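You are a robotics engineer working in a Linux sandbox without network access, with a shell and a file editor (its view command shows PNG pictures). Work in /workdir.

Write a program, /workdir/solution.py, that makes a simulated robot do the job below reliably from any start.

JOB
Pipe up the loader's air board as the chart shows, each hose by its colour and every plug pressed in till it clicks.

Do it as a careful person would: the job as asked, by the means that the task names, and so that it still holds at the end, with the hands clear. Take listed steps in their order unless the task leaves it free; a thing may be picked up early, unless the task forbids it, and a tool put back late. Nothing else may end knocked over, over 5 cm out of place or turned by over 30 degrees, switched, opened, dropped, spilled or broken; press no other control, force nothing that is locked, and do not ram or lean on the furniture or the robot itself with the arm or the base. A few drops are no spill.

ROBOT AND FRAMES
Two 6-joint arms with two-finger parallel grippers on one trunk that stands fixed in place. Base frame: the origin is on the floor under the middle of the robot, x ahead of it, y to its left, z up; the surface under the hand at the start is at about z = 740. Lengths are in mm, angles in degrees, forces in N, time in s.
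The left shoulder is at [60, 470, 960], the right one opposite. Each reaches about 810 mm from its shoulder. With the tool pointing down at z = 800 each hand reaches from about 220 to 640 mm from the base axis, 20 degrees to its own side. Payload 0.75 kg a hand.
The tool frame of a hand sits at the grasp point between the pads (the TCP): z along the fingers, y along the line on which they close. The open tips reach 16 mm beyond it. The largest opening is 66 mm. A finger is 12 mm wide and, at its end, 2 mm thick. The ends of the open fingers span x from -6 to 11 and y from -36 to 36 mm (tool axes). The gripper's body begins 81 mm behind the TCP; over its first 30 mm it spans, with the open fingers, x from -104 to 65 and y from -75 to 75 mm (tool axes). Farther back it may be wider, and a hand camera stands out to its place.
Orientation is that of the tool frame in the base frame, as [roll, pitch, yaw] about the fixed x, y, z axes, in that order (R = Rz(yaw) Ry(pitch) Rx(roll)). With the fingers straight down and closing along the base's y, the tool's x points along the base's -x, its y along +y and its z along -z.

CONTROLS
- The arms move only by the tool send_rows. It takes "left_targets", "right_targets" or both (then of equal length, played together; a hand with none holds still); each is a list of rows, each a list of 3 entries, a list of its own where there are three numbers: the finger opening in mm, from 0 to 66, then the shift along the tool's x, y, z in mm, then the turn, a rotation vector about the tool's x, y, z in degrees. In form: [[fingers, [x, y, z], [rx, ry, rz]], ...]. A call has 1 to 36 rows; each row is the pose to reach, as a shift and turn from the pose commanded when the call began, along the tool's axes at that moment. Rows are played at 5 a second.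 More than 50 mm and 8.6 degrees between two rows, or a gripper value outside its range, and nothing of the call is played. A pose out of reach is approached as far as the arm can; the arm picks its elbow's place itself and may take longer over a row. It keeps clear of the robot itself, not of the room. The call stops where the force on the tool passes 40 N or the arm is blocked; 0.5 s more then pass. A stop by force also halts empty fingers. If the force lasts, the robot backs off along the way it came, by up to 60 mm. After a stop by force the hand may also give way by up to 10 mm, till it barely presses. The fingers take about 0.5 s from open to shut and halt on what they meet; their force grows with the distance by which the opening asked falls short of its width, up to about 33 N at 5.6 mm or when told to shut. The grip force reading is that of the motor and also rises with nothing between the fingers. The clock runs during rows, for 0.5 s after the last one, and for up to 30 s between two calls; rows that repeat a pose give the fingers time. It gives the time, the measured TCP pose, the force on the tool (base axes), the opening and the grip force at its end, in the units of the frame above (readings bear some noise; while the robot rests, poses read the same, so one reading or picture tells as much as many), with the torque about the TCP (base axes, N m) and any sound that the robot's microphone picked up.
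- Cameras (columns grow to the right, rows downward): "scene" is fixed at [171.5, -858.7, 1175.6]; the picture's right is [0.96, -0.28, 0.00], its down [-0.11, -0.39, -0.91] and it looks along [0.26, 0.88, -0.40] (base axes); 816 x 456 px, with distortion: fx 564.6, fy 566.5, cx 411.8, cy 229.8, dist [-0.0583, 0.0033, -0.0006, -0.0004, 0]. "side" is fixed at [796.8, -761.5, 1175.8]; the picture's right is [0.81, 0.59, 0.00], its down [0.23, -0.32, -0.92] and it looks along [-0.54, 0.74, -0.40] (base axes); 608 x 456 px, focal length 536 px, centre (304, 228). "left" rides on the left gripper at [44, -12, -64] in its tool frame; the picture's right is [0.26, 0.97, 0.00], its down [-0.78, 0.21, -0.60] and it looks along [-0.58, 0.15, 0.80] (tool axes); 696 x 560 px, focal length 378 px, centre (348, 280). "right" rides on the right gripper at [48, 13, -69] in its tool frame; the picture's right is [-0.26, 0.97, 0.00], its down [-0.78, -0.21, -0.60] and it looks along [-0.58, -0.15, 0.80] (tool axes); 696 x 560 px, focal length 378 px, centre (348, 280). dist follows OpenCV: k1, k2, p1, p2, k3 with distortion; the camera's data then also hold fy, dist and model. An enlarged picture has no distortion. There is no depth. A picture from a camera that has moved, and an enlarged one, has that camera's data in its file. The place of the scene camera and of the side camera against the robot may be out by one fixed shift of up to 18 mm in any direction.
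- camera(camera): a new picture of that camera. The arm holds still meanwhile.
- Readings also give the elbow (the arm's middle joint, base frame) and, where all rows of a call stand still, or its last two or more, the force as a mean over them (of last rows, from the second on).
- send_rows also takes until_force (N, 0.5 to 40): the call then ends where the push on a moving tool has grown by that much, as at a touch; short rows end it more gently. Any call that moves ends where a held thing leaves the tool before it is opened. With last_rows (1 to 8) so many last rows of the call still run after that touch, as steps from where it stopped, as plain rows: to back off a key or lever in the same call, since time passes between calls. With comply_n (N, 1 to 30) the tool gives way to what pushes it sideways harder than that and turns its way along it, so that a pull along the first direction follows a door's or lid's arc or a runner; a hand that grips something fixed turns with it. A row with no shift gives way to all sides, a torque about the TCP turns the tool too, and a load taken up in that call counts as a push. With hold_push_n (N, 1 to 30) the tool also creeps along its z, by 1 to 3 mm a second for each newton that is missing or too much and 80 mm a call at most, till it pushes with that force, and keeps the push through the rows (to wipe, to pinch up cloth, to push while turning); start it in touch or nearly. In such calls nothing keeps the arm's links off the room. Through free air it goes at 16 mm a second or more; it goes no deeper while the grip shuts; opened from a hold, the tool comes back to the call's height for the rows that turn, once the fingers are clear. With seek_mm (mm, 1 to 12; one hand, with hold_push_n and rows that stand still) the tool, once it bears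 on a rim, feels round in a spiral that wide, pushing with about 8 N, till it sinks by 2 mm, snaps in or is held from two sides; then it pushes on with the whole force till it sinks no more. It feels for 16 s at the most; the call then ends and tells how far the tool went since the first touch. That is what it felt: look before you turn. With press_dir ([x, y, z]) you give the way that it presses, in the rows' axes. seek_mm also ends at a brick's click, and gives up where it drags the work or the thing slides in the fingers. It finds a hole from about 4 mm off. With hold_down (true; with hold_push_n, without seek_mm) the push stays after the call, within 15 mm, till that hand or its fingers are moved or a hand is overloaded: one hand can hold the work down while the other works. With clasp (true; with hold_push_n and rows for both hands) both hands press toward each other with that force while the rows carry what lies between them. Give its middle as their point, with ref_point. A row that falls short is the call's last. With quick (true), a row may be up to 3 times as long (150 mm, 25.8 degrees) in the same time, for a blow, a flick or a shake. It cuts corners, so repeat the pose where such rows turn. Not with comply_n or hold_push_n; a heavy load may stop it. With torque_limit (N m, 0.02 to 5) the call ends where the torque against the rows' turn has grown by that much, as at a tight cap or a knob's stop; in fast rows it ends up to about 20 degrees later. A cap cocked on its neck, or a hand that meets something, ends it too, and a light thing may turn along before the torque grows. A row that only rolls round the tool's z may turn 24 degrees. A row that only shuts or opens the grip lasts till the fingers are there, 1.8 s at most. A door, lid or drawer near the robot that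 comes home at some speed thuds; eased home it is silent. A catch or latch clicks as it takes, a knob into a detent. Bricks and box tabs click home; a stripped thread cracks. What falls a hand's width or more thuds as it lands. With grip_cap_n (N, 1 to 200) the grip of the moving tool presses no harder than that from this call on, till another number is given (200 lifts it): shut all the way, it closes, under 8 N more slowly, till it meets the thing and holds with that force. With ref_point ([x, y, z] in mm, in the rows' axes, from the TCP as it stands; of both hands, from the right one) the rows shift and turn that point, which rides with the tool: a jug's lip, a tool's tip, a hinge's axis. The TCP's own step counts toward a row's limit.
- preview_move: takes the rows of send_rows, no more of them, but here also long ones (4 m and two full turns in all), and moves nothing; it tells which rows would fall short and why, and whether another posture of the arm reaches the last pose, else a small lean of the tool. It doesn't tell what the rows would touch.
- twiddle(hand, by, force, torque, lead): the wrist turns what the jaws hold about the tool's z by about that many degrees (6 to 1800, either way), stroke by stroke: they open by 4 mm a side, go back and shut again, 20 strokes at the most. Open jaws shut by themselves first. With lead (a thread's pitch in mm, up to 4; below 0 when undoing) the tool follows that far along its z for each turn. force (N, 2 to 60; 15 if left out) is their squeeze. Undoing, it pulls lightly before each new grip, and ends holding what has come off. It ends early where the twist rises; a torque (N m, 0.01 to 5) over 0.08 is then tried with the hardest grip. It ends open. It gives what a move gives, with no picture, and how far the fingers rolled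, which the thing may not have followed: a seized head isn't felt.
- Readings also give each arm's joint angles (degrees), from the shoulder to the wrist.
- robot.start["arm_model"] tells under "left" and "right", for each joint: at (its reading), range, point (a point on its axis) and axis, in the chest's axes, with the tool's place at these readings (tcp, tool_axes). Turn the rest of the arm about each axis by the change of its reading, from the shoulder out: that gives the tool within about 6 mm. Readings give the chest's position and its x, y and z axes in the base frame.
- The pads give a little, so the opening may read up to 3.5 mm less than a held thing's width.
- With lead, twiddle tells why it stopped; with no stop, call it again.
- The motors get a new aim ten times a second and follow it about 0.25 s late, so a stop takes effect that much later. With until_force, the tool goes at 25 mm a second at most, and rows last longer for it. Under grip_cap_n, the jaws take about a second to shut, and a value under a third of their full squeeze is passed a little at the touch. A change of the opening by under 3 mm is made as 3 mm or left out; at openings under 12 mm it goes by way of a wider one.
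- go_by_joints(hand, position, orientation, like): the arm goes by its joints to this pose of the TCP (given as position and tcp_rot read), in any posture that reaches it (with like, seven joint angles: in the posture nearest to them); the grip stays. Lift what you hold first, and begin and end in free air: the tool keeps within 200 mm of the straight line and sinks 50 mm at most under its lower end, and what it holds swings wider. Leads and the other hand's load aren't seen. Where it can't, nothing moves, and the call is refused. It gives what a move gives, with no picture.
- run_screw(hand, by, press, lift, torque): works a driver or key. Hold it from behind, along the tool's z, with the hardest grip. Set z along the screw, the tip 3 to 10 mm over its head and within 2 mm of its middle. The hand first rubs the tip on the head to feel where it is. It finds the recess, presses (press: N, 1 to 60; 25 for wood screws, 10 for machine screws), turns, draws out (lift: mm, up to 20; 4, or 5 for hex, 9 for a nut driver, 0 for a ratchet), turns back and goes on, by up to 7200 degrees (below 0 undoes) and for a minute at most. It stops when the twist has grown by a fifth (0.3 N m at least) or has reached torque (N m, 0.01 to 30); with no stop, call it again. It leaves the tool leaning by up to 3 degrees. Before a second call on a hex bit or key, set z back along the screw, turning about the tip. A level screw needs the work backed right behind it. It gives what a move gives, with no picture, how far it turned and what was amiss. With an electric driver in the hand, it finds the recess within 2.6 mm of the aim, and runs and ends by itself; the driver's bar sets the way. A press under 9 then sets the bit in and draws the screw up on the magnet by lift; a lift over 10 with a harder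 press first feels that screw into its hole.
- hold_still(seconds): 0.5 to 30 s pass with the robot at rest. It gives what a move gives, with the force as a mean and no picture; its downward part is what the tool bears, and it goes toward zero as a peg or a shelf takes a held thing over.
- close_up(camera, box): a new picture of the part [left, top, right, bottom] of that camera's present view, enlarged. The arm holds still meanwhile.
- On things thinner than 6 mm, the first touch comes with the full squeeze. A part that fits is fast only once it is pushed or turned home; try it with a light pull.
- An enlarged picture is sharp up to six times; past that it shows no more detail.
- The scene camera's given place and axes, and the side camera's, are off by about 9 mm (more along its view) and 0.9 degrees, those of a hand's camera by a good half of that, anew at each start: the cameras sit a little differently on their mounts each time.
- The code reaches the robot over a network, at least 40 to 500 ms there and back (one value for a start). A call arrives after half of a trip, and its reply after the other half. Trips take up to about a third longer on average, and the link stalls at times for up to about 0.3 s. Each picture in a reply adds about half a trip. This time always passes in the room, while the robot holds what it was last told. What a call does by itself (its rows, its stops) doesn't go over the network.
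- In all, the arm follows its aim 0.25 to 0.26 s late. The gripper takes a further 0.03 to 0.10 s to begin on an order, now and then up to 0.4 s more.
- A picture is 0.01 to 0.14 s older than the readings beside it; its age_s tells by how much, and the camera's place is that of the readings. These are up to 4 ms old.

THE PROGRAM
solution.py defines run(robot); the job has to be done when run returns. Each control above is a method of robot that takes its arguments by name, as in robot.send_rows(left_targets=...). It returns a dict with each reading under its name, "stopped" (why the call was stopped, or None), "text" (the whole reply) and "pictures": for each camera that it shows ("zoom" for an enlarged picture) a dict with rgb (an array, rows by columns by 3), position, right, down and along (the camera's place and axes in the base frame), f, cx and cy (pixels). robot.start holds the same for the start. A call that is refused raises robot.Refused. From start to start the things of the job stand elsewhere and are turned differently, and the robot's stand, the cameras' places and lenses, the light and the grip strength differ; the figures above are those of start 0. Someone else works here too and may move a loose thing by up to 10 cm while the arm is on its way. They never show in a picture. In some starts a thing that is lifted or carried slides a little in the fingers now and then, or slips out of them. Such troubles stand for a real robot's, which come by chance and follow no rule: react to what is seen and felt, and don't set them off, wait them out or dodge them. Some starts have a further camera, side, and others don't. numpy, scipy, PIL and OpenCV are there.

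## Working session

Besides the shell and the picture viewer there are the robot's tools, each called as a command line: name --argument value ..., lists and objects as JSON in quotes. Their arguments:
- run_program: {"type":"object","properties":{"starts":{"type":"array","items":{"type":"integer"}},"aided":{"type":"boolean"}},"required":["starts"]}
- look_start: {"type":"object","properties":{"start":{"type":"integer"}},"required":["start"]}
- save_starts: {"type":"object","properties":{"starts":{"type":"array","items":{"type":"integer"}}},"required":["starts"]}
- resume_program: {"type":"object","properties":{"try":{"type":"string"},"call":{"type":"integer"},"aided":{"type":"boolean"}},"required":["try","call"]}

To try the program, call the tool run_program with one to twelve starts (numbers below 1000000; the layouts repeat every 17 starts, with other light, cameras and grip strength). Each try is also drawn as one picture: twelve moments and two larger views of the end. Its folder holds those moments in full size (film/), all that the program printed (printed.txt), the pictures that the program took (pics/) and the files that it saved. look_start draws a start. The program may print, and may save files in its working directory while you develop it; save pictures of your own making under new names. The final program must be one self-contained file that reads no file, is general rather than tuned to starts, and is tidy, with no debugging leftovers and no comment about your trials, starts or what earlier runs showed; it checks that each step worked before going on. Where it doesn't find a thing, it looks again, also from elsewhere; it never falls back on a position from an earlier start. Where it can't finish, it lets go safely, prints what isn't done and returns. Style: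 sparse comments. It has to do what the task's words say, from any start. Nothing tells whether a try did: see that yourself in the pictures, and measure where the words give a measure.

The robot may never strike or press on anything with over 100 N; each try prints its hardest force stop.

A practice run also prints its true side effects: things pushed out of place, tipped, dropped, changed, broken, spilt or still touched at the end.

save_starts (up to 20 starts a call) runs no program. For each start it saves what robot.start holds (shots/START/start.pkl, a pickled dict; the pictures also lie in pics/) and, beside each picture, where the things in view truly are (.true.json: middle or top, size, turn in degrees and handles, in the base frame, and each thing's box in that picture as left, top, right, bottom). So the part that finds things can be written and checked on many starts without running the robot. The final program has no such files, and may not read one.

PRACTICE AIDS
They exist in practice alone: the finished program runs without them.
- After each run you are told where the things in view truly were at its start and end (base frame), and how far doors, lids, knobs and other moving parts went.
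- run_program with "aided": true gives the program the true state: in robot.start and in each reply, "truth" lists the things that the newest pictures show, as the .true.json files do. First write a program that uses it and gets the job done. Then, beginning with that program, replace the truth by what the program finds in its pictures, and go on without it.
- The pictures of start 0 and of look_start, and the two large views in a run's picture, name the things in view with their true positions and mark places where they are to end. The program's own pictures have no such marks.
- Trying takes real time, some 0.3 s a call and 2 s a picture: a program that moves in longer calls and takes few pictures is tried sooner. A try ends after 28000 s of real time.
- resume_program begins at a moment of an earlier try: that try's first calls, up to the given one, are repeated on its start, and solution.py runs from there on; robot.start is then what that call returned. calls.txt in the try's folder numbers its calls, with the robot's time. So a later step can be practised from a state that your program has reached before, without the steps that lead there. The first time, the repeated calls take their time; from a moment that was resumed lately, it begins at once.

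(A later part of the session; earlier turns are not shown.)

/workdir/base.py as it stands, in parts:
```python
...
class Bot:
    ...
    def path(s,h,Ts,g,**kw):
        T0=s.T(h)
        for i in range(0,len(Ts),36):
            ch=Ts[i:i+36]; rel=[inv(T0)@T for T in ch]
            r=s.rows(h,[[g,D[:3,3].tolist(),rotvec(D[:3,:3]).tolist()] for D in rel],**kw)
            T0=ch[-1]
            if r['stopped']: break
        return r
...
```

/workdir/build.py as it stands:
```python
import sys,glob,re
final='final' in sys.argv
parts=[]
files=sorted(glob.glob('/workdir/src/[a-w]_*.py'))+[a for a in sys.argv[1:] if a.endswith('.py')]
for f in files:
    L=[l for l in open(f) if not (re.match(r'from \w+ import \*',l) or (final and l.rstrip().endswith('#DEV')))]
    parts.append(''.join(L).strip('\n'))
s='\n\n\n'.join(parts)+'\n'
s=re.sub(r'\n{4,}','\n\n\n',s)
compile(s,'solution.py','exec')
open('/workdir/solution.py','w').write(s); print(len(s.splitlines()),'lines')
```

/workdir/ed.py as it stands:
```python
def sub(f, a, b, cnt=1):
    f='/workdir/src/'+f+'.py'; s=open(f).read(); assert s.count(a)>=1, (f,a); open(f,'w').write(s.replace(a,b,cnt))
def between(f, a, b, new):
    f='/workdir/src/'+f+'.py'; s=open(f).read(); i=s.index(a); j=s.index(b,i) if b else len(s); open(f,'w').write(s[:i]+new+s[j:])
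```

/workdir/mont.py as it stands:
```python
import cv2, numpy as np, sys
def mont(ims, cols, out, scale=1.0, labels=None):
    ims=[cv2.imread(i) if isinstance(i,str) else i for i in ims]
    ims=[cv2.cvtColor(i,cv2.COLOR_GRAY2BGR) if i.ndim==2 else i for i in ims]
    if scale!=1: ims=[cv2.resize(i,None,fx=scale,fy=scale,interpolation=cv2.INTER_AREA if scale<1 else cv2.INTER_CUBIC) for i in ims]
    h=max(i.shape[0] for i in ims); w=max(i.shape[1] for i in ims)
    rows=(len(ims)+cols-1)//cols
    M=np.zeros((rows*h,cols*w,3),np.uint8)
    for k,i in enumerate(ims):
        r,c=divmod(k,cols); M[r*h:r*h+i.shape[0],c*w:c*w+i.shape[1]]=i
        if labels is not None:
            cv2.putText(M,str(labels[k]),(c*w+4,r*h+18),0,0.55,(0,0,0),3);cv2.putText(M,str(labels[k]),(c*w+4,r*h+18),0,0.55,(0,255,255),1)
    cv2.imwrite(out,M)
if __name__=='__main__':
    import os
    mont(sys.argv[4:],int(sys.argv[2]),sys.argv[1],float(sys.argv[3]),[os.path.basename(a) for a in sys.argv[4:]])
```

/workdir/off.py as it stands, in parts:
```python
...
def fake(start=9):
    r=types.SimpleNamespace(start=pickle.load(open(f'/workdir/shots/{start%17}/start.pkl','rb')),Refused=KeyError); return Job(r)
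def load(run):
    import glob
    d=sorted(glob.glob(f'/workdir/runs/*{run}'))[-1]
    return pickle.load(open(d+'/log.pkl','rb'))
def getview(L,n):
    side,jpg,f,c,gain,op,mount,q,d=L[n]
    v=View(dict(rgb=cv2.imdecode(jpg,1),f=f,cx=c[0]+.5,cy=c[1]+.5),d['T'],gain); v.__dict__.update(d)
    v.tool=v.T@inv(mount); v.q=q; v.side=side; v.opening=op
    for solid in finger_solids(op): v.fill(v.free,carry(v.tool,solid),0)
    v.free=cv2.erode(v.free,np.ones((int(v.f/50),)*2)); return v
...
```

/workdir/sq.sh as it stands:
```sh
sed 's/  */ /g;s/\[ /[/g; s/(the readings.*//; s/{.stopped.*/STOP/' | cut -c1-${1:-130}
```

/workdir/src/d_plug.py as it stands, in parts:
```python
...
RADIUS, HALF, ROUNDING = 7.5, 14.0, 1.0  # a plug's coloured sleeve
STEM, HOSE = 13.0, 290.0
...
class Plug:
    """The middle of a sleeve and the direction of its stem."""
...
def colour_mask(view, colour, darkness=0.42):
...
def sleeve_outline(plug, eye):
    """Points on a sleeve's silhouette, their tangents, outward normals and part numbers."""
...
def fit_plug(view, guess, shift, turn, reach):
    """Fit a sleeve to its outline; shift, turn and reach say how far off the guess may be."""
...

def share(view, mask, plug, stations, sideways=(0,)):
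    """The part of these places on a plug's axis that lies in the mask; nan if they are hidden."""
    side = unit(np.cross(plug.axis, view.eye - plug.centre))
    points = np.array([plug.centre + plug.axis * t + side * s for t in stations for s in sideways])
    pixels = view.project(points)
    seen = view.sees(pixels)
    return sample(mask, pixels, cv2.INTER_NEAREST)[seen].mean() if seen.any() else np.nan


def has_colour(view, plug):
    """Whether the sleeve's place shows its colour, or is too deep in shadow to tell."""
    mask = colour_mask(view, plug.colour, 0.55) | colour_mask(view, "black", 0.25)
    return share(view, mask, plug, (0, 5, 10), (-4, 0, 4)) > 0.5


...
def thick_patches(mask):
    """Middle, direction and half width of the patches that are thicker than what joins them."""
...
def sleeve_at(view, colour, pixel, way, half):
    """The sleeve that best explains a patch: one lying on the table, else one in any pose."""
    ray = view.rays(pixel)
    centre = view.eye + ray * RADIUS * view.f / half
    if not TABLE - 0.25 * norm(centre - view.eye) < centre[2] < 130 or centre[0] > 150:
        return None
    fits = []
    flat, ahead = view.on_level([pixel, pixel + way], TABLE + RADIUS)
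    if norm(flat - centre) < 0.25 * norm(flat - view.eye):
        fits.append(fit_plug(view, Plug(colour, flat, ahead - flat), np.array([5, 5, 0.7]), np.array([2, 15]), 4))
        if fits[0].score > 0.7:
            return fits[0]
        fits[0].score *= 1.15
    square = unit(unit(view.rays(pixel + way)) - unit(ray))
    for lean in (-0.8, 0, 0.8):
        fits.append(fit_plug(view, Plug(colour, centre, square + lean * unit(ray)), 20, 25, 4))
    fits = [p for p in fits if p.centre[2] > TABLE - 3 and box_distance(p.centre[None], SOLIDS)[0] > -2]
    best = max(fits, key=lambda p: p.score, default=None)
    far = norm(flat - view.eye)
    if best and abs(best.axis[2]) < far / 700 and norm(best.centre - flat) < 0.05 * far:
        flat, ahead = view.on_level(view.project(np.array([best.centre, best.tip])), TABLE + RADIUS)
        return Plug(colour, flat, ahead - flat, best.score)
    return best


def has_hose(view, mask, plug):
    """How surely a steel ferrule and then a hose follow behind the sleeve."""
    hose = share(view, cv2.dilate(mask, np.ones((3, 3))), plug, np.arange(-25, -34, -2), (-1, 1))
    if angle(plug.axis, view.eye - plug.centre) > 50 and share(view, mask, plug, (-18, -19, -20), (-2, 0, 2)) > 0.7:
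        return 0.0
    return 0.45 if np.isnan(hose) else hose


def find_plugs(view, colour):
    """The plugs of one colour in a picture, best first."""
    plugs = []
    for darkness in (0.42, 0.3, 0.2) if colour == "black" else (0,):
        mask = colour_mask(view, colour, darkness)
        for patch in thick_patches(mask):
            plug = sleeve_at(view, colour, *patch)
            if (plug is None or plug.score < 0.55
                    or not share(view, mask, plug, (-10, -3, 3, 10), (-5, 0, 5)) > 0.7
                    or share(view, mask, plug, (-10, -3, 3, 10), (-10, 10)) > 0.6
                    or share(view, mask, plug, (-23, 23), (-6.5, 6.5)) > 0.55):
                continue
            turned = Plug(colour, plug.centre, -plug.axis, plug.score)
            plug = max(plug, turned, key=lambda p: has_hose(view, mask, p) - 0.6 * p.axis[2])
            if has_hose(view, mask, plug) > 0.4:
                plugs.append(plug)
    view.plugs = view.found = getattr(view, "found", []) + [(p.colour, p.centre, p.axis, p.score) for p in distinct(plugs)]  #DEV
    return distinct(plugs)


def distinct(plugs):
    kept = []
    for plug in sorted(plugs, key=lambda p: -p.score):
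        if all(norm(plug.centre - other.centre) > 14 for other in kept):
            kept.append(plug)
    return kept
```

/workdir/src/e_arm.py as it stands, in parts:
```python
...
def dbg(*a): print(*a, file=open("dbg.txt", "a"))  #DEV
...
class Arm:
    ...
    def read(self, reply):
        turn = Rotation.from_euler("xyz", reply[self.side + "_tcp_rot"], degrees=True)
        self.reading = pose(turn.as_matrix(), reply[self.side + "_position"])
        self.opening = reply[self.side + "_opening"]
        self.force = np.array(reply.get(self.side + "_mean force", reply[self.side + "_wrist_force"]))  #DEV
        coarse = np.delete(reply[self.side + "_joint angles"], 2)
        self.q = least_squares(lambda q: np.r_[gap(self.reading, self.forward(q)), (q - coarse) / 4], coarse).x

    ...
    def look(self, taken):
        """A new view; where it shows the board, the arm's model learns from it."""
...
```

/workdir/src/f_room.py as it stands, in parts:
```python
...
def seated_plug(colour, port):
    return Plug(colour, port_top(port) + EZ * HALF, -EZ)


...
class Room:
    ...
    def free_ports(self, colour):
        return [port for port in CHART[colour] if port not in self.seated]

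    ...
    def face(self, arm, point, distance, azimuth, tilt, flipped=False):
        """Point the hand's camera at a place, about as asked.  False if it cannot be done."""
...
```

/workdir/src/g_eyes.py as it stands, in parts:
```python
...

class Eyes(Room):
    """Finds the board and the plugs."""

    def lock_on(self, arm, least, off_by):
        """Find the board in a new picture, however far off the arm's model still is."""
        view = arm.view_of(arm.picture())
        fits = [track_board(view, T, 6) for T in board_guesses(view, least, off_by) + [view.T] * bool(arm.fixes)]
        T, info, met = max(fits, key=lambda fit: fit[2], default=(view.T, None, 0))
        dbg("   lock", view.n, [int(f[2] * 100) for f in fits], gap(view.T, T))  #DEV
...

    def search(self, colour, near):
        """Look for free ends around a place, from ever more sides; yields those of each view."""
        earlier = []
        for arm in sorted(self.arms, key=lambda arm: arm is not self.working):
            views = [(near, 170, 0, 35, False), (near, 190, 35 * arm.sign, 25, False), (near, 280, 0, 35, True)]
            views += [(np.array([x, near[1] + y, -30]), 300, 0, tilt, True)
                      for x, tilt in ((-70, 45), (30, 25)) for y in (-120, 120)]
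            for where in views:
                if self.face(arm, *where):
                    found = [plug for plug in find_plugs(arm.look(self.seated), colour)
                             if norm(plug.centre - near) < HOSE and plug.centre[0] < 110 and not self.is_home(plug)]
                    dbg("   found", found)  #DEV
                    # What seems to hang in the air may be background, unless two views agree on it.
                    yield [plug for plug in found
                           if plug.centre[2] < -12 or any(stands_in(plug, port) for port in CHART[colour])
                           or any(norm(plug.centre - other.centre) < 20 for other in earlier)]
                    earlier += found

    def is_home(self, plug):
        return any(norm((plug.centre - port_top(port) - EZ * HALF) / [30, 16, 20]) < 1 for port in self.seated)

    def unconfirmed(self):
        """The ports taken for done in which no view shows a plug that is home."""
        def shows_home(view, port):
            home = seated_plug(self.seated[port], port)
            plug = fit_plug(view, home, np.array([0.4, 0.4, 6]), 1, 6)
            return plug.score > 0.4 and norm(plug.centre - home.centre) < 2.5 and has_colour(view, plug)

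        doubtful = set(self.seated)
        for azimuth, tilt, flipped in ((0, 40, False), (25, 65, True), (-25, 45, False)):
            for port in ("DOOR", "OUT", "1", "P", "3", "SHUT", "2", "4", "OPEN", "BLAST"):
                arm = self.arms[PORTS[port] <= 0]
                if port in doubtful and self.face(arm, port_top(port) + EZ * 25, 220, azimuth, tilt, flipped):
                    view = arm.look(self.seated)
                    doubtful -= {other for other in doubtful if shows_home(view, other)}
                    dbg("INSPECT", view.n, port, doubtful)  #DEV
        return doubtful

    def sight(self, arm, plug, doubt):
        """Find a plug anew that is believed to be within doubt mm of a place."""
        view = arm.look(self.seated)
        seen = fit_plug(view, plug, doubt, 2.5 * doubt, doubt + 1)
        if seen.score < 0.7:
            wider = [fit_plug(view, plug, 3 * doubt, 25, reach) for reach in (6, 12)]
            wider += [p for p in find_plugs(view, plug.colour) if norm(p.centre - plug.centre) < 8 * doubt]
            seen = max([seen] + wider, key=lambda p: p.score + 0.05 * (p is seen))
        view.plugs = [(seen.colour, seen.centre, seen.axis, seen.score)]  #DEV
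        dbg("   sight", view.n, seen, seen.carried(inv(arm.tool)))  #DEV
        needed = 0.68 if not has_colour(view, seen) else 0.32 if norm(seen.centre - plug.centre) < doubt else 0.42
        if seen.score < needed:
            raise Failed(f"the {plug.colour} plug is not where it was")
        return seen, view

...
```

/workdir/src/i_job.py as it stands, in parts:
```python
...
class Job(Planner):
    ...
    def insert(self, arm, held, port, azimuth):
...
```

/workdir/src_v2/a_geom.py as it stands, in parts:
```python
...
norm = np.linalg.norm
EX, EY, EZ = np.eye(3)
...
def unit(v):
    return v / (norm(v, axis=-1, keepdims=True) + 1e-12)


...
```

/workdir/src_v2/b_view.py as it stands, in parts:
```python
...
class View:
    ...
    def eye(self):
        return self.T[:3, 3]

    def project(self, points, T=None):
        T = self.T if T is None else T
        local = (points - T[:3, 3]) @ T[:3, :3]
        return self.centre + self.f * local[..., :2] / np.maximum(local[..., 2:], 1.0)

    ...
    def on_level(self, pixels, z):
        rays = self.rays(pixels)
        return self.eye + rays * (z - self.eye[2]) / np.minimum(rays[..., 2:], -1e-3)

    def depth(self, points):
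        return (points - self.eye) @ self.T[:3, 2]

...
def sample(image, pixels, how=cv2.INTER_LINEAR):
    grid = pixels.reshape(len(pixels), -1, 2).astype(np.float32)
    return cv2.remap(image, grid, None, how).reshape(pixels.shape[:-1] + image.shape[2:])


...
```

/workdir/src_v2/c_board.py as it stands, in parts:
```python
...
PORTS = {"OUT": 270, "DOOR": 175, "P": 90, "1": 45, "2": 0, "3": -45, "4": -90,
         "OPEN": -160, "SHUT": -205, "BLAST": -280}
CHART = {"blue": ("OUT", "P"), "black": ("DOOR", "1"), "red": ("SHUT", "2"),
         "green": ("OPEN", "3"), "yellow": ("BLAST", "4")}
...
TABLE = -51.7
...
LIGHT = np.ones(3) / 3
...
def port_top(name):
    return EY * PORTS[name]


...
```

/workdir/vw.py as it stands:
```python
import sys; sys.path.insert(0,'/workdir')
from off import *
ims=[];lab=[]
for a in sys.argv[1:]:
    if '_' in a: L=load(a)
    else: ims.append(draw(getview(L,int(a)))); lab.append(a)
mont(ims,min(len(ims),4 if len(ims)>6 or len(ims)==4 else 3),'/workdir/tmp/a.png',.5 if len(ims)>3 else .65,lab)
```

View /workdir/tmp/a.png

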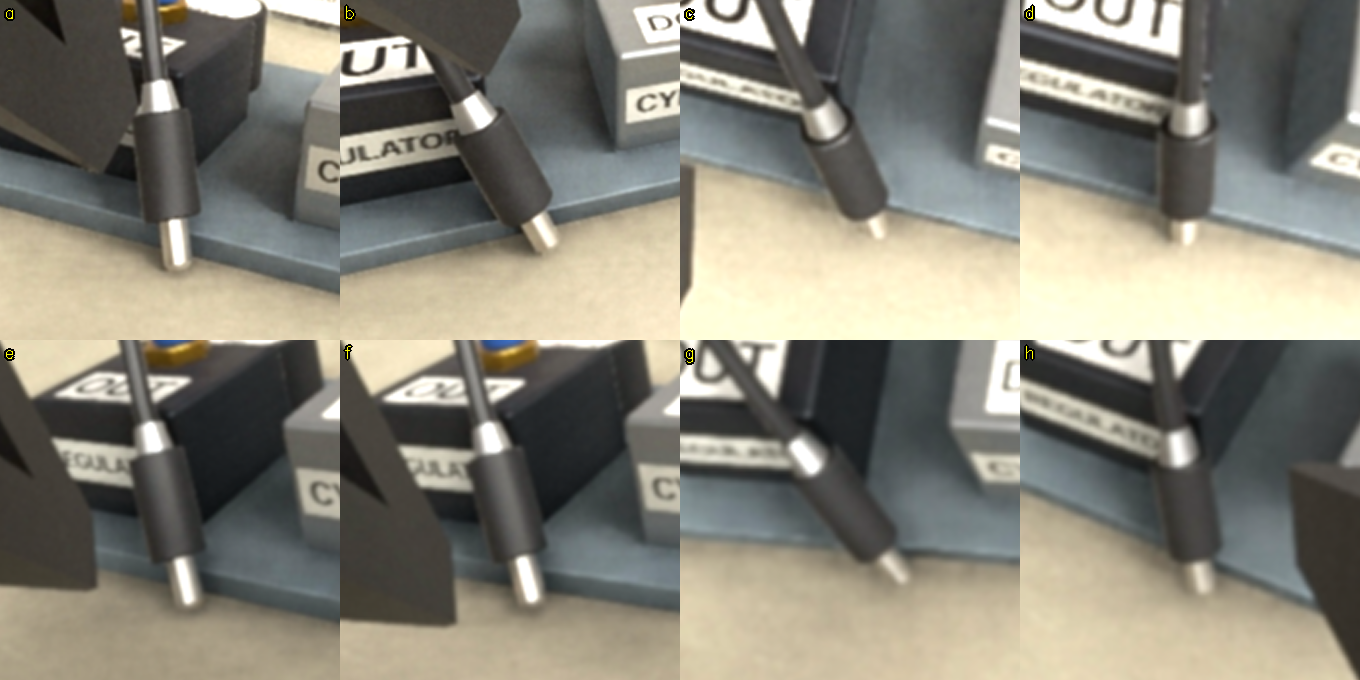

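```bash
cd /workdir && cat > tmp/z2.py <<'E'
import sys; sys.path.insert(0,'/workdir')
from off import *
L=load('025_start35'); ims=[]
P=Plug('black',np.array([-53,238,-26.]),np.array([-.2,-.2,-1]))
for n in (138,139,140,142,145,146,147,149):
    v=getview(L,n); c=v.project(P.centre); s=v.f/v.depth(P.centre)*45
    f=fit_plug(v,P,5,12,6); print(n,f)
    im=np.clip(v.rgb[...,::-1]*1.5,0,255).astype(np.uint8)
    r,g,b=cv2.split(cv2.GaussianBlur(v.rgb,(0,0),1))
    m=colour_mask(v,'black')&(b<r*1.04)
    im[m>0,2]=200
    M=np.array([[170/s,0,170-c[0]*170/s],[0,170/s,170-c[1]*170/s]]); im=cv2.warpAffine(im,M,(340,340),flags=cv2.INTER_CUBIC)
    print(sample(v.rgb,v.project(np.array([P.centre,P.centre+P.axis*8,[-10,240,-25],[-40,260,-39],[-45,220,-44]]))))
    if v.T[2,1]>0.2: im=im[::-1,::-1].copy()
    ims.append(im)
mont(ims,4,'/workdir/tmp/a.png',.8,list('abcdefgh'))
E
python3 tmp/z2.py | tr -d '\n' | sed 's/  */ /g; s/]]/]]\n/g'
```

```text
138 <black [-52.2 236.9 -27.1] [-34 -33 -88] 0.50>[[60.9 58.6 58.1] [58.5 56.8 54.7] [36.2 36.6 37.1] [16.6 16.4 15.8] [84.2 89.5 91.8]]
139 <black [-49.9 237. -30.1] [-31 -36 -88] 0.52>[[45.5 43.8 41.1] [44.4 42.4 40.5] [46.9 44.6 41.8] [15.7 17.8 18.6] [89.1 96.3 98.8]]
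140 <black [-51.5 237.5 -28.6] [-35 -35 -87] 0.77>[[ 59.6 57.9 55.2] [ 58.1 55.8 54.9] [ 51.5 54.1 56.4] [ 37.1 38.1 37. ] [101.1 108.9 112.1]]
142 <black [-50.8 236.3 -29.6] [-35 -36 -86] 0.72>[[ 53.7 51.2 48. ] [ 48.4 44.9 40.9] [ 64.6 62.8 61.7] [ 29.8 28.8 28.7] [100.9 108.7 111.8]]
145 <black [-51.8 237.4 -27.4] [-32 -31 -90] 0.52>[[62. 60.2 60.1] [57.4 55.6 55.3] [23.1 25.3 26.8] [32.8 31. 29.8] [64.7 70.2 72.5]]
146 <black [-51.6 237.6 -27.5] [-29 -32 -90] 0.47>[[65.2 64.6 63.2] [62.8 62.4 60.8] [26.9 29.1 29.8] [25.6 25.4 24. ] [78.2 86.2 89.5]]
147 <black [-52.6 236.5 -26.3] [-27 -25 -93] 0.50>[[51.5 52.1 50.7] [51.6 49.9 49.5] [22.1 24.3 25.8] [34.8 34.7 32. ] [79. 85. 87.4]]
149 <black [-51.6 237.3 -27.9] [-33 -33 -88] 0.53>[[46.8 44.8 44.5] [46.1 44.6 43. ] [30.5 33. 34.7] [19.8 21.4 21.7] [80.4 86.7 89. ]]
```

View /workdir/tmp/a.png

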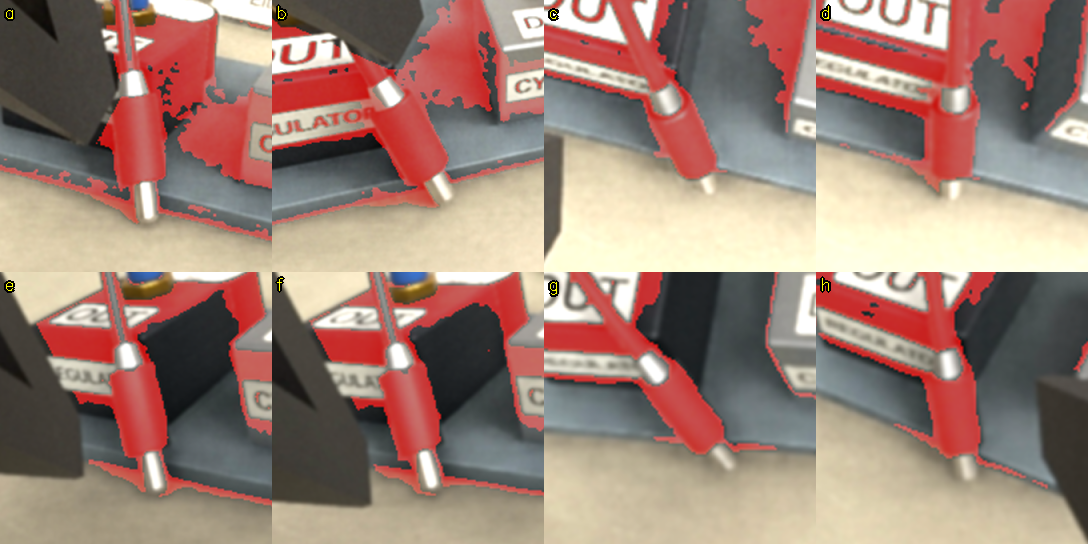

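```bash
cd /workdir && cp -r src src_v3 && cat >> src/d_plug.py <<'E'


def standing_black_plugs(views, y):
    """Black plugs that stand before dark parts, found by their bright stem and ferrule in several views."""
    def light(stations):
        points = tips[:, None] + axes[:, None] * (np.array(stations)[:, None] - HALF - STEM)
        pixels = [np.clip(view.project(points) + 1.5, 0, np.add(view.free.shape[::-1], 1)).astype(int) for view in views]
        return np.array([grey[p[..., 1], p[..., 0]] for grey, p in zip(greys, pixels)])

    greys = [np.pad(np.where(view.free, np.log(view.rgb @ LIGHT + 20), np.nan), 1, constant_values=np.nan) for view in views]
    grid = np.mgrid[-100:-48:3, y - 150:y + 150:3, -0.9:0.91:0.1, -0.9:0.91:0.1].reshape(4, -1).T
    tips, axes = np.insert(grid[:, :2], 2, TABLE + 1, 1), unit(np.insert(grid[:, 2:], 2, -1, 1))
    margin = light((-17, -20, 23)).min(2) - light((-27, -31, -9, -3, 3, 10)).max(2)
    merit = np.nansum(np.clip(margin, -0.3, 0.5), 0) * (tips[:, 0] - 40 * axes[:, 0] < -43)
    best = np.argsort(-merit)[:200]
    plugs = []
    for guess in distinct(Plug("black", tips[i] - axes[i] * (HALF + STEM), axes[i], merit[i]) for i in best)[:4]:
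        fits = [fit_plug(view, guess, 3, 8, 4) for view in views]
        fits = [fit for fit in fits if fit.score > 0.42]
        print("   guess", guess, fits)  #DEV
        if guess.score > 0.5 and len(fits) > 1:
            plugs.append(max(fits, key=lambda fit: fit.score))
    return plugs
E
python3 build.py; cat > tmp/z3.py <<'E'
import sys; sys.path.insert(0,'/workdir')
from off import *
import time
L=load('025_start35')
for ns in ((138,139),(138,139,140),(139,140,141),(141,142,143),(145,146),(145,146,147),(148,149,150)):
    t=time.time(); print(ns); r=standing_black_plugs([getview(L,n) for n in ns],175); print('=>',r,'%.1f'%(time.time()-t))
E
python3 tmp/z3.py | sh sq.sh 200
```

```text
1553 lines
(138, 139)
 guess <black [-55.9 236.6 -25.3] [-19 -28 -94] 1.00> [<black [-52.7 236.6 -26.5] [-29 -30 -91] 0.43>, <black [-51.7 237.1 -28.1] [-26 -35 -90] 0.52>]
 guess <black [-51.6 249.6 -30.1] [-46 46 -76] 0.70> []
 guess <black [-60.6 165.6 -30.1] [-46 46 -76] 0.62> []
 guess <black [-59.9 180. -30.6] [-60 -30 -75] 0.62> []
=> [<black [-51.7 237.1 -28.1] [-26 -35 -90] 0.52>] 1.2
(138, 139, 140)
 guess <black [-55.3 242. -27.4] [-43 -26 -86] 1.38> []
 guess <black [-51.5 257.8 -33.5] [-57 -51 -64] 0.81> []
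 guess <black [-52. 160. -34.] [-56 56 -62] 0.58> []
 guess <black [-52. 190. -34.] [-56 -56 -62] 0.58> []
=> [] 1.4
(139, 140, 141)
 guess <black [-55.7 236.2 -30.2] [-53 -38 -76] 1.50> [<black [-50.1 237.1 -29.7] [-39 -37 -84] 0.51>, <black [-50.5 237.9 -31.4] [-37 -36 -86] 0.72>]
 guess <black [-51.5 251.8 -33.5] [-57 -51 -64] 1.14> []
 guess <black [-52.2 269. -32.2] [-55 -48 -69] 0.83> []
=> [<black [-50.5 237.9 -31.4] [-37 -36 -86] 0.72>] 1.2
(141, 142, 143)
 guess <black [-54.3 235.8 -31.1] [-58 -36 -73] 1.00> [<black [-51.6 237.4 -27.9] [-42 -37 -83] 0.49>]
 guess <black [-53.5 252. -32.4] [-61 -41 -68] 0.88> []
=> [] 1.3
(145, 146)
 guess <black [-51.7 238.3 -24. ] [10 10 -99] 1.00> []
 guess <black [-66.6 233.7 -25. ] [10 -29 -95] 1.00> []
 guess <black [-62.8 246.3 -30.2] [-38 -53 -76] 0.88> []
=> [] 0.8
(145, 146, 147)
 guess <black [-51.6 238.4 -27.2] [-35 -35 -87] 1.50> [<black [-51.7 237.6 -27.6] [-33 -33 -88] 0.52>, <black [-51. 238.3 -28.3] [-35 -38 -86] 0.44>, <black [-51.8 237.4 -27.7] [-35 -34 -87] 0.50>]
 guess <black [-53.2 253.5 -33.5] [-51 -57 -64] 1.12> []
 guess <black [-66.2 234.2 -24.7] [19 -19 -96] 0.90> []
 guess <black [-53.2 169.5 -33.5] [-51 -57 -64] 0.77> []
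=> [<black [-51.7 237.6 -27.6] [-33 -33 -88] 0.52>] 1.4
(148, 149, 150)
 guess <black [-56.9 237. -30.6] [-60 -30 -75] 1.00> [<black [-50.7 237.7 -29.2] [-45 -40 -80] 0.54>]
 guess <black [-53.9 251. -30.6] [-60 30 -75] 0.91> []
=> [] 1.2
```

```bash
cd /workdir && python3 - <<'E'
from ed import *
between('d_plug','def standing_black_plugs',None,'''def standing_black_plugs(views, y):
    """Black plugs that stand before dark parts, found by their bright stem and ferrule in several views."""
    grid = np.mgrid[-91:-48:3, y - 150:y + 150:3, -0.9:0.91:0.1, -0.9:0.91:0.1].reshape(4, -1).T
    axes = unit(np.insert(grid[:, 2:], 2, -1, 1))
    centres = np.insert(grid[:, :2], 2, TABLE + 1, 1) - axes * (HALF + STEM)
    merit = np.zeros(len(grid))
    for view in views:
        grey = np.pad(np.where(view.free, np.log(view.rgb @ LIGHT + 20), np.nan), 1, constant_values=np.nan)
        light = []
        for station in (-17, -20, 23, -31, -27, -9, -3, 3, 10):
            pixels = view.project(centres + axes * station)[:, ::-1] + 1.5
            light.append(grey[tuple(np.clip(pixels, 0, np.add(view.free.shape, 1)).astype(int).T)])
        merit += np.nan_to_num(np.tanh(np.maximum(np.min(light[:3], 0) - np.max(light[3:], 0), -0.3)))
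    merit *= centres[:, 0] - 15 * axes[:, 0] < -43
    plugs = []
    for guess in distinct(Plug("black", centres[i], axes[i], merit[i]) for i in np.argsort(-merit)[:200])[:3]:
        fits = sorted((fit_plug(view, guess, 4, 12, 6) for view in views), key=lambda fit: -fit.score)
        if guess.score > 0.7 and fits[1].score > 0.42 and norm(fits[0].centre - fits[1].centre) < 6:
            plugs.append(fits[0])
        dbg("   guess", guess, fits)  #DEV
    return plugs
''')
E
python3 build.py; cat > tmp/z3.py <<'E'
import sys; sys.path.insert(0,'/workdir')
from off import *
import time,glob,re
L=load('025_start35')
for ns in ((138,139),(138,139,140),(139,140,141),(141,142,143),(145,146),(145,146,147),(148,149,150)):
    t=time.time(); r=standing_black_plugs([getview(L,n) for n in ns],175); print(ns,'=>',r,'%.1f'%(time.time()-t))
# false positives: inspection views
for d in sorted(glob.glob('/workdir/runs/02[45]_*')):
    ns=[int(l.split()[1]) for l in open(d+'/dbg.txt') if l.startswith('INSPECT')]
    if len(ns)<3: continue
    L=load(d.split('/')[-1])
    for k in range(len(ns)-1):
        V=[getview(L,n) for n in ns[k:k+2]]; y=V[0].eye[1]
        r=standing_black_plugs(V,y)
        if r: print(d,ns[k],r)
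    print(d[-10:],end=' ')
E
python3 tmp/z3.py | sh sq.sh 200
```

```text
1553 lines
(138, 139) => [<black [-48.3 238.9 -30.2] [-50 -42 -76] 0.51>] 0.6
(138, 139, 140) => [<black [-51.3 237.6 -29.1] [-37 -37 -85] 0.77>] 0.8
(139, 140, 141) => [<black [-50.8 237.8 -30.5] [-39 -38 -84] 0.77>] 0.7
(141, 142, 143) => [<black [-50.7 236.4 -29.5] [-37 -36 -86] 0.72>] 0.7
(145, 146) => [] 0.5
(145, 146, 147) => [<black [-52. 237.2 -27.4] [-33 -33 -88] 0.52>] 0.7
(148, 149, 150) => [<black [-50.7 237.8 -29.3] [-40 -38 -83] 0.55>] 0.7
24_start23 24_start24 24_start31 24_start32 24_start34 25_start37 25_start47 
```

```bash
cd /workdir && python3 vw.py 025_start35 126 127 128 025_start37 142 143 144
```

```text
(no output)
```

View /workdir/tmp/a.png

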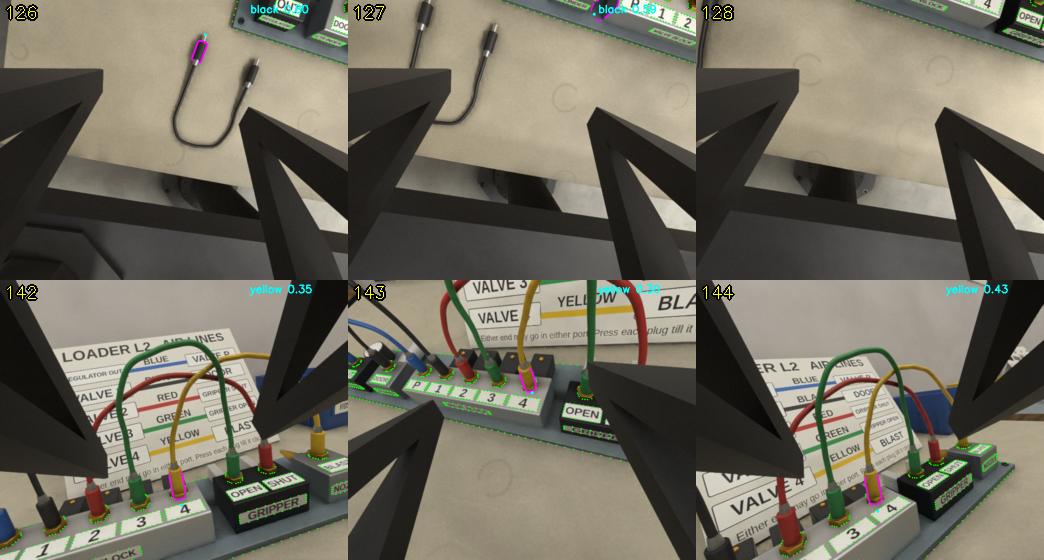

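```bash
cd /workdir && cat > why.py <<'E'
import sys; sys.path.insert(0,'/workdir')
from off import *
def why(view,colour):
    for darkness in (0.42, 0.3, 0.2) if colour == "black" else (0,):
        mask = colour_mask(view, colour, darkness)
        for patch in thick_patches(mask):
            plug = sleeve_at(view, colour, *patch)
            fl=view.on_level(patch[0],TABLE+7.5)
            if fl[0]>-50 or fl[0]<-330: continue
            if plug is None: print(darkness,'none',fl,patch[2], 7.5*view.f/view.depth(fl)); continue
            t=Plug(colour,plug.centre,-plug.axis)
            print(darkness,plug,'half %.1f'%patch[2],np.array([share(view, mask, plug, (-10, -3, 3, 10), (-5, 0, 5)),share(view, mask, plug, (-10, -3, 3, 10), (-10, 10)),share(view, mask, plug, (-23, 23), (-6.5, 6.5)),has_hose(view,mask,plug),has_hose(view,mask,t)])*100)
if __name__=='__main__':
    L=load(sys.argv[1]); ims=[]
    for n in sys.argv[3:]:
        v=getview(L,int(n)); print(n); why(v,sys.argv[2])
        im=np.clip(v.rgb[...,::-1],0,255).astype(np.uint8); im[colour_mask(v,sys.argv[2])>0,2]=220
        ims.append(im[::-1,::-1] if v.T[2,1]>.2 else im)
    mont([i.copy() for i in ims],2,'/workdir/tmp/a.png',1,sys.argv[3:])
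E
python3 why.py 025_start35 black 126 127 | sh sq.sh
```

```text
126
0.42 <black [-106.9 372.8 -44.2] [-99 12 0] 0.80> half 10.6 [100. 12.5 0. 0. 100. ]
0.42 <black [-116.9 282.4 -44.2] [-99 11 0] 0.46> half 9.8 [100. 37.5 0. 0. 50. ]
0.42 none [-116.7 648. -44.2] 5.793799877166748 10.98921826693453
0.3 none [-117.7 281.9 -44.2] 6.590699672698975 8.995705330038012
0.2 <black [-327.3 358.6 -44.2] [-99 -17 0] 0.35> half 9.2 [66.7 37.5 0. 0. 0. ]
127
0.42 <black [-103.7 375.7 -31.1] [-34 49 80] 0.26> half 11.0 [41.7 50. 0. 0. 0. ]
0.42 <black [-116.5 283.9 -44.2] [-99 12 0] 0.34> half 8.2 [66.7 37.5 0. 0. 40. ]
```

View /workdir/tmp/a.png

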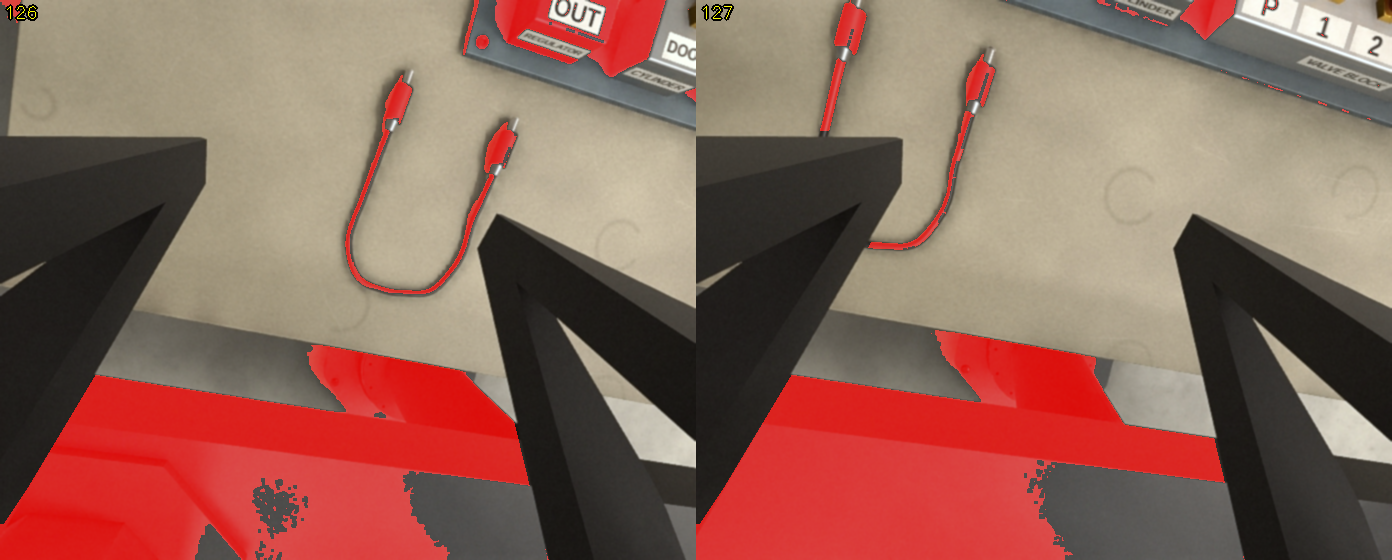

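```bash
cd /workdir && cat >> off.py <<'E'
def crop(v,plug,size=40,gain=1.3,px=340,outline=True):
    c=v.project(plug.centre); s=v.f/v.depth(plug.centre)*size; h=px/2
    im=np.clip(v.rgb[...,::-1]*gain,0,255).astype(np.uint8)
    M=np.array([[h/s,0,h-c[0]*h/s],[0,h/s,h-c[1]*h/s]]); im=cv2.warpAffine(im,M,(px,px),flags=cv2.INTER_CUBIC)
    if outline:
        for p in v.project(sleeve_outline(plug,v.eye)[0]): cv2.circle(im,tuple(((M[:,:2]@p+M[:,2])*8).astype(int)),8,(255,0,255),-1,16,3)
    return im[::-1,::-1].copy() if v.T[2,1]>0.2 else im
E
python3 - <<'E'
import re
s=open('/workdir/off.py').read()
i=s.index("if __name__"); j=s.index("def crop")
open('/workdir/off.py','w').write(s[:i]+s[j:]+s[i:j])
E
cat > tmp/z4.py <<'E'
import sys; sys.path.insert(0,'/workdir')
from off import *
L=load('025_start35'); ims=[];lab=[]
for n,c in ((126,(-116.9,282.4)),(127,(-116.9,282.4)),(127,(-106.9,372.8)),(129,(-106.9,372.8))):
    v=getview(L,n); P=Plug('black',np.r_[c,-44.2],np.array([.99,-.11,0]))
    f=fit_plug(v,P,np.array([5,5,.7]),np.array([2,15]),4); print(f); ims.append(crop(v,f)); lab.append('%d %.2f'%(n,f.score))
L=load('025_start37')
for n in (141,142,143,144):
    v=getview(L,n); f=fit_plug(v,seated_plug('yellow','4'),np.array([0.4, 0.4, 6]), 1, 6); print(f); ims.append(crop(v,f,gain=1)); lab.append('%d %.2f'%(n,f.score))
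mont(ims,4,'/workdir/tmp/a.png',1,lab)
E
python3 tmp/z4.py
```

```text
<black [-117.3  282.5  -44.2] [ 99 -13   0] 0.38>
<black [-116.9  284.   -44.2] [ 99 -12   0] 0.31>
<black [-107.   372.8  -44.1] [ 99 -12  -1] 0.90>
<black [-106.   372.3  -44.9] [ 99 -12  -1] 0.60>
<yellow [ -0.1 -90.1  11.7] [   0    1 -100] 0.42>
<yellow [ -0.1 -90.1  10.5] [   0    0 -100] 0.37>
<yellow [ -0.  -90.2   4.4] [   0    0 -100] 0.31>
<yellow [ -0.1 -90.1   6. ] [   0    0 -100] 0.43>
```

View /workdir/tmp/a.png

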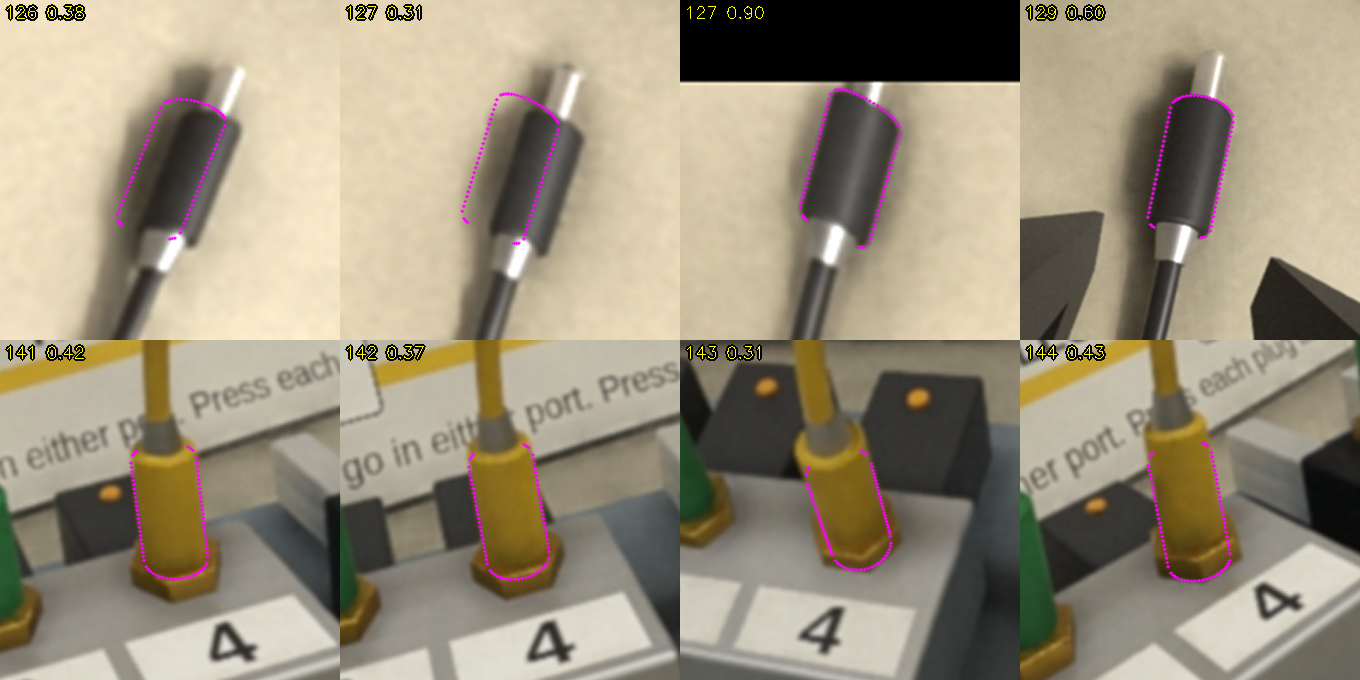

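```bash
cd /workdir && python3 - <<'E'
from ed import *
sub('d_plug','''def share(view''','''def refit_plug(view, guess, shift, turn, reach):
    """As fit_plug; a poor fit may lie on a shadow, so it is begun again from either side."""
    plug = fit_plug(view, guess, shift, turn, reach)
    if not 0.2 < plug.score < 0.7:
        return plug
    side = unit(np.cross(guess.axis, EZ if guess.lying else view.eye - guess.centre))
    others = [fit_plug(view, Plug(guess.colour, guess.centre + side * s, guess.axis), shift, turn, 3) for s in (-4, 4)]
    return max([plug] + others, key=lambda p: p.score + 0.05 * (p is plug))


def share(view''')
sub('d_plug','fits.append(fit_plug(view, Plug(colour, flat, ahead - flat)','fits.append(refit_plug(view, Plug(colour, flat, ahead - flat)')
sub('d_plug','''    plugs = []
    for darkness in''','''    plugs, lit = [], colour_mask(view, colour, 0.52)
    for darkness in''')
sub('d_plug','or not share(view, mask, plug, (-10, -3, 3, 10), (-5, 0, 5)) > 0.7','or not share(view, mask + lit, plug, (-10, -3, 3, 10), (-5, 0, 5)) > 1.4')
sub('g_eyes','seen = fit_plug(view, plug, doubt, 2.5 * doubt, doubt + 1)','seen = refit_plug(view, plug, doubt, 2.5 * doubt, doubt + 1)')
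between('g_eyes','        def shows_home','        doubtful = set','')
sub('g_eyes','''class Eyes(Room):''','''def shows_home(view, home):
    """Whether a plug is where it would be if home, by its outline or by the height of its ferrule."""
    plug = fit_plug(view, home, np.array([0.4, 0.4, 6]), 1, 6)
    front = Plug(home.colour, home.centre + 4 * unit((view.eye - home.centre) * [1, 1, 0]), home.axis)
    ferrule, hose = (share(view, colour_mask(view, home.colour), front, t, (-1, 1)) for t in ((-17, -18), (-25, -26)))
    return has_colour(view, home) and (hose - ferrule > 0.7 or plug.score > 0.4 and norm(plug.centre - home.centre) < 2.5)


class Eyes(Room):''')
sub('g_eyes','if shows_home(view, other)}','if shows_home(view, seated_plug(self.seated[other], other))}')
between('g_eyes','    def search(self','    def is_home','''    def search(self, colour, near):
        """Look for free ends around a place, from ever more sides; yields those of each view."""
        earlier, views = [], []
        for arm in sorted(self.arms, key=lambda arm: arm is not self.working):
            places = [(near, 170, 0, 35, False), (near, 190, 35 * arm.sign, 25, False), (near, 280, 0, 35, True)]
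            places += [(np.array([x, near[1] + y, -30]), 300, 0, tilt, True)
                       for x, tilt in ((-70, 45), (30, 25)) for y in (-120, 120)]
            for where in places:
                if not self.face(arm, *where):
                    continue
                views = views[-2:] + [arm.look(self.seated)]
                found = [plug for plug in find_plugs(views[-1], colour)
                         if norm(plug.centre - near) < HOSE and plug.centre[0] < 110 and not self.is_home(plug)]
                dbg("   found", found)  #DEV
                # What seems to hang in the air may be background, unless two views agree on it.
                sure = [plug for plug in found
                        if plug.centre[2] < -12 or any(norm(plug.centre - other.centre) < 20 for other in earlier)]
                sure += self.half_fitted(views[-1], colour)
                if colour == "black" and len(views) > 1:
                    sure += standing_black_plugs(views, near[1])
                dbg("   found+", sure)  #DEV
                yield sure
                earlier += found

    def half_fitted(self, view, colour):
        """Plugs that stand in their port but are not known to be home."""
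        guesses = [Plug(colour, port_top(port) + EZ * (HALF + 4), -EZ) for port in self.free_ports(colour)]
        plugs = [fit_plug(view, guess, np.array([1, 1, 3]), 4, 4) for guess in guesses]
        return [plug for plug in plugs if plug.score > 0.35 and has_colour(view, plug)
                and has_hose(view, colour_mask(view, colour), plug) > 0.6]

''')
E
python3 build.py; cat > tmp/z5.py <<'E'
import sys; sys.path.insert(0,'/workdir')
from off import *
import glob
from multiprocessing import Pool
col={p:c for c,ps in CHART.items() for p in ps}
def one(d):
    lines=open(d+'/dbg.txt').read().split('\n')
    ns=[int(l.split()[1]) for l in lines if l.startswith('INSPECT')]
    L=load(d.split('/')[-1]); out=d[-11:]; job=fake()
    ok=set(); hf=set(); wrong=0
    for n in ns:
        v=getview(L,n); new={p for p in PORTS if shows_home(v,seated_plug(col[p],p))}; ok|=new; out+=' %d'%len(new)
        for c in CHART: hf|={round(p.centre[1]/5) for p in job.half_fitted(v,c)}
        for p in PORTS:
            h=seated_plug(col[p],p); h.centre=h.centre-5*EZ
            if shows_home(v,h): out+=' W(%s)'%p
    fp=[]
    # false half-fitted: search views
    seated=set(); last=None
    for l in lines:
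        if l.startswith('SEATED'): seated.add(l.split()[1])
        if l.startswith('   look'): last=int(l.split()[1])
        if l.startswith('   found'):
            job.seated={p:col[p] for p in seated}; v=getview(L,last)
            fp+=[(last,p) for c in CHART for p in job.half_fitted(v,c)]
    return out+' missing %s half %d fp %s'%(set(PORTS)-ok if ns else '-',len(hf),fp)
with Pool(4) as P:
    for r in P.map(one,sorted(glob.glob('/workdir/runs/02[45]_*'))): print(r)
L=load('025_start35')
for n in (126,127): print(find_plugs(getview(L,n),'black'))
E
nproc; time python3 tmp/z5.py | sh sq.sh 200
```

```text
1579 lines
2
024_start23 5 8 W(BLAST) 4 missing set() half 10 fp []
024_start24 5 8 W(BLAST) 4 missing set() half 10 fp []
024_start25 5 8 W(BLAST) missing set() half 9 fp []
024_start30 missing - half 0 fp []
024_start31 5 7 W(BLAST) 4 missing set() half 10 fp []
024_start32 5 8 W(BLAST) 3 7 W(SHUT) missing set() half 9 fp []
024_start33 missing - half 0 fp [(108, <blue [-0.1 269.8 19.5] [5 1 -100] 0.90>)]
024_start34 5 8 W(BLAST) 3 7 W(SHUT) missing set() half 10 fp []
025_start35 missing - half 0 fp []
025_start36 5 8 missing set() half 10 fp []
025_start37 5 8 W(BLAST) 8 8 6 W(BLAST) missing set() half 10 fp []
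025_start42 5 8 missing set() half 10 fp []
025_start47 5 8 W(BLAST) 3 W(SHUT) missing set() half 10 fp []
025_start50 5 8 W(BLAST) missing set() half 9 fp []
[<black [-106.9 372.8 -44.2] [99 -12 0] 0.80>, <black [-118.4 277.3 -44.2] [99 -12 -1] 0.75>]
[<black [-118.4 277.5 -44.2] [99 -12 0] 0.81>]
real	0m17.588s
user	0m32.728s
sys	0m0.572s
```

```bash
cd /workdir && python3 - <<'E'
from ed import *
sub('g_eyes','''    return has_colour(view, home) and (hose - ferrule > 0.7 or plug.score > 0.4 and norm(plug.centre - home.centre) < 2.5)''','''    outlined = plug.score > 0.4 and norm(plug.centre - home.centre) < 2.5
    return has_colour(view, home) and hose - ferrule > (-0.1 if outlined else 0.7)''')
E
python3 build.py; python3 tmp/z5.py | sh sq.sh 200 | head -14; cat > tmp/z6.py <<'E'
import sys; sys.path.insert(0,'/workdir')
import off
from off import *
import glob
from multiprocessing import Pool
def one(d):
    lines=open(d+'/dbg.txt').read().split('\n'); L=load(d.split('/')[-1]); looks=[]; ns=[]
    for l in lines:
        if l.startswith('   look'): looks.append(int(l.split()[1]))
        if l.startswith('SURVEY'): ns+=looks[-3:]
    a=b=0; new=[]; lost=[]
    real=off.refit_plug
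    for n in ns[:9]:
        v=getview(L,n)
        for c in CHART:
            off.refit_plug=real; A=[p for p in find_plugs(v,c) if -330<p.centre[0]<-50 and p.centre[2]<-7]
            off.refit_plug=fit_plug; B=[p for p in find_plugs(v,c) if -330<p.centre[0]<-50 and p.centre[2]<-7]
            a+=len(A); b+=len(B)
            new+=[(n,p) for p in A if all(norm(p.centre-q.centre)>4 for q in B)]
            lost+=[(n,p) for p in B if all(norm(p.centre-q.centre)>4 for q in A)]
    off.refit_plug=real
    return '%s %d %d new %s lost %s'%(d[-11:],a,b,new,lost)
with Pool(2) as P:
    for r in P.map(one,sorted(glob.glob('/workdir/runs/02[45]_*'))): print(r)
E
time python3 tmp/z6.py | sh sq.sh 330
```

```text
1580 lines
024_start23 4 7 3 missing set() half 10 fp []
024_start24 5 8 3 missing set() half 10 fp []
024_start25 5 6 missing {'OPEN'} half 9 fp []
024_start30 missing - half 0 fp []
024_start31 4 7 3 missing set() half 10 fp []
024_start32 4 8 3 6 missing set() half 9 fp []
024_start33 missing - half 0 fp [(108, <blue [-0.1 269.8 19.5] [5 1 -100] 0.90>)]
024_start34 4 8 3 6 missing set() half 10 fp []
025_start35 missing - half 0 fp []
025_start36 4 8 missing set() half 10 fp []
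025_start37 5 8 6 6 6 missing set() half 10 fp []
025_start42 4 8 missing set() half 10 fp []
025_start47 4 8 3 missing set() half 10 fp []
025_start50 1 8 missing {'OUT'} half 9 fp []
024_start23 37 37 new [] lost []
024_start24 46 46 new [] lost []
024_start25 33 30 new [(14, <black [-112.5 156. -44.3] [94 34 0] 0.89>), (62, <black [-112.3 138.1 -44.2] [98 19 3] 0.80>), (67, <black [-138.3 248.9 -44.1] [95 31 0] 0.82>)] lost []
024_start30 29 29 new [] lost []
024_start31 50 50 new [] lost []
024_start32 39 39 new [] lost []
024_start33 32 31 new [(42, <black [-201.1 254.2 -44.1] [98 22 0] 0.79>)] lost []
024_start34 38 36 new [(16, <black [-113.6 271.1 -44.2] [100 -2 0] 0.80>), (40, <black [-113.7 271.4 -44.2] [100 -2 0] 0.72>)] lost []
025_start35 34 28 new [(14, <black [-118.6 277.3 -44.2] [99 -12 0] 0.72>), (15, <red [-119.4 -93.3 -44.2] [95 -30 0] 0.65>), (43, <black [-118.5 277.4 -44.2] [99 -13 -1] 0.71>), (44, <black [-118.4 277.5 -44.2] [99 -12 0] 0.77>), (65, <black [-118.5 277.3 -44.2] [99 -13 -1] 0.75>), (66, <black [-118.4 277.5 -44.2] [99 -12 0] 0.8
025_start36 43 43 new [] lost []
025_start37 42 41 new [(16, <black [-136.1 279.7 -44.1] [97 -24 0] 0.91>)] lost []
025_start42 42 42 new [] lost []
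025_start47 36 36 new [] lost []
025_start50 37 37 new [] lost []
real	1m13.188s
user	2m8.731s
sys	0m0.424s
```

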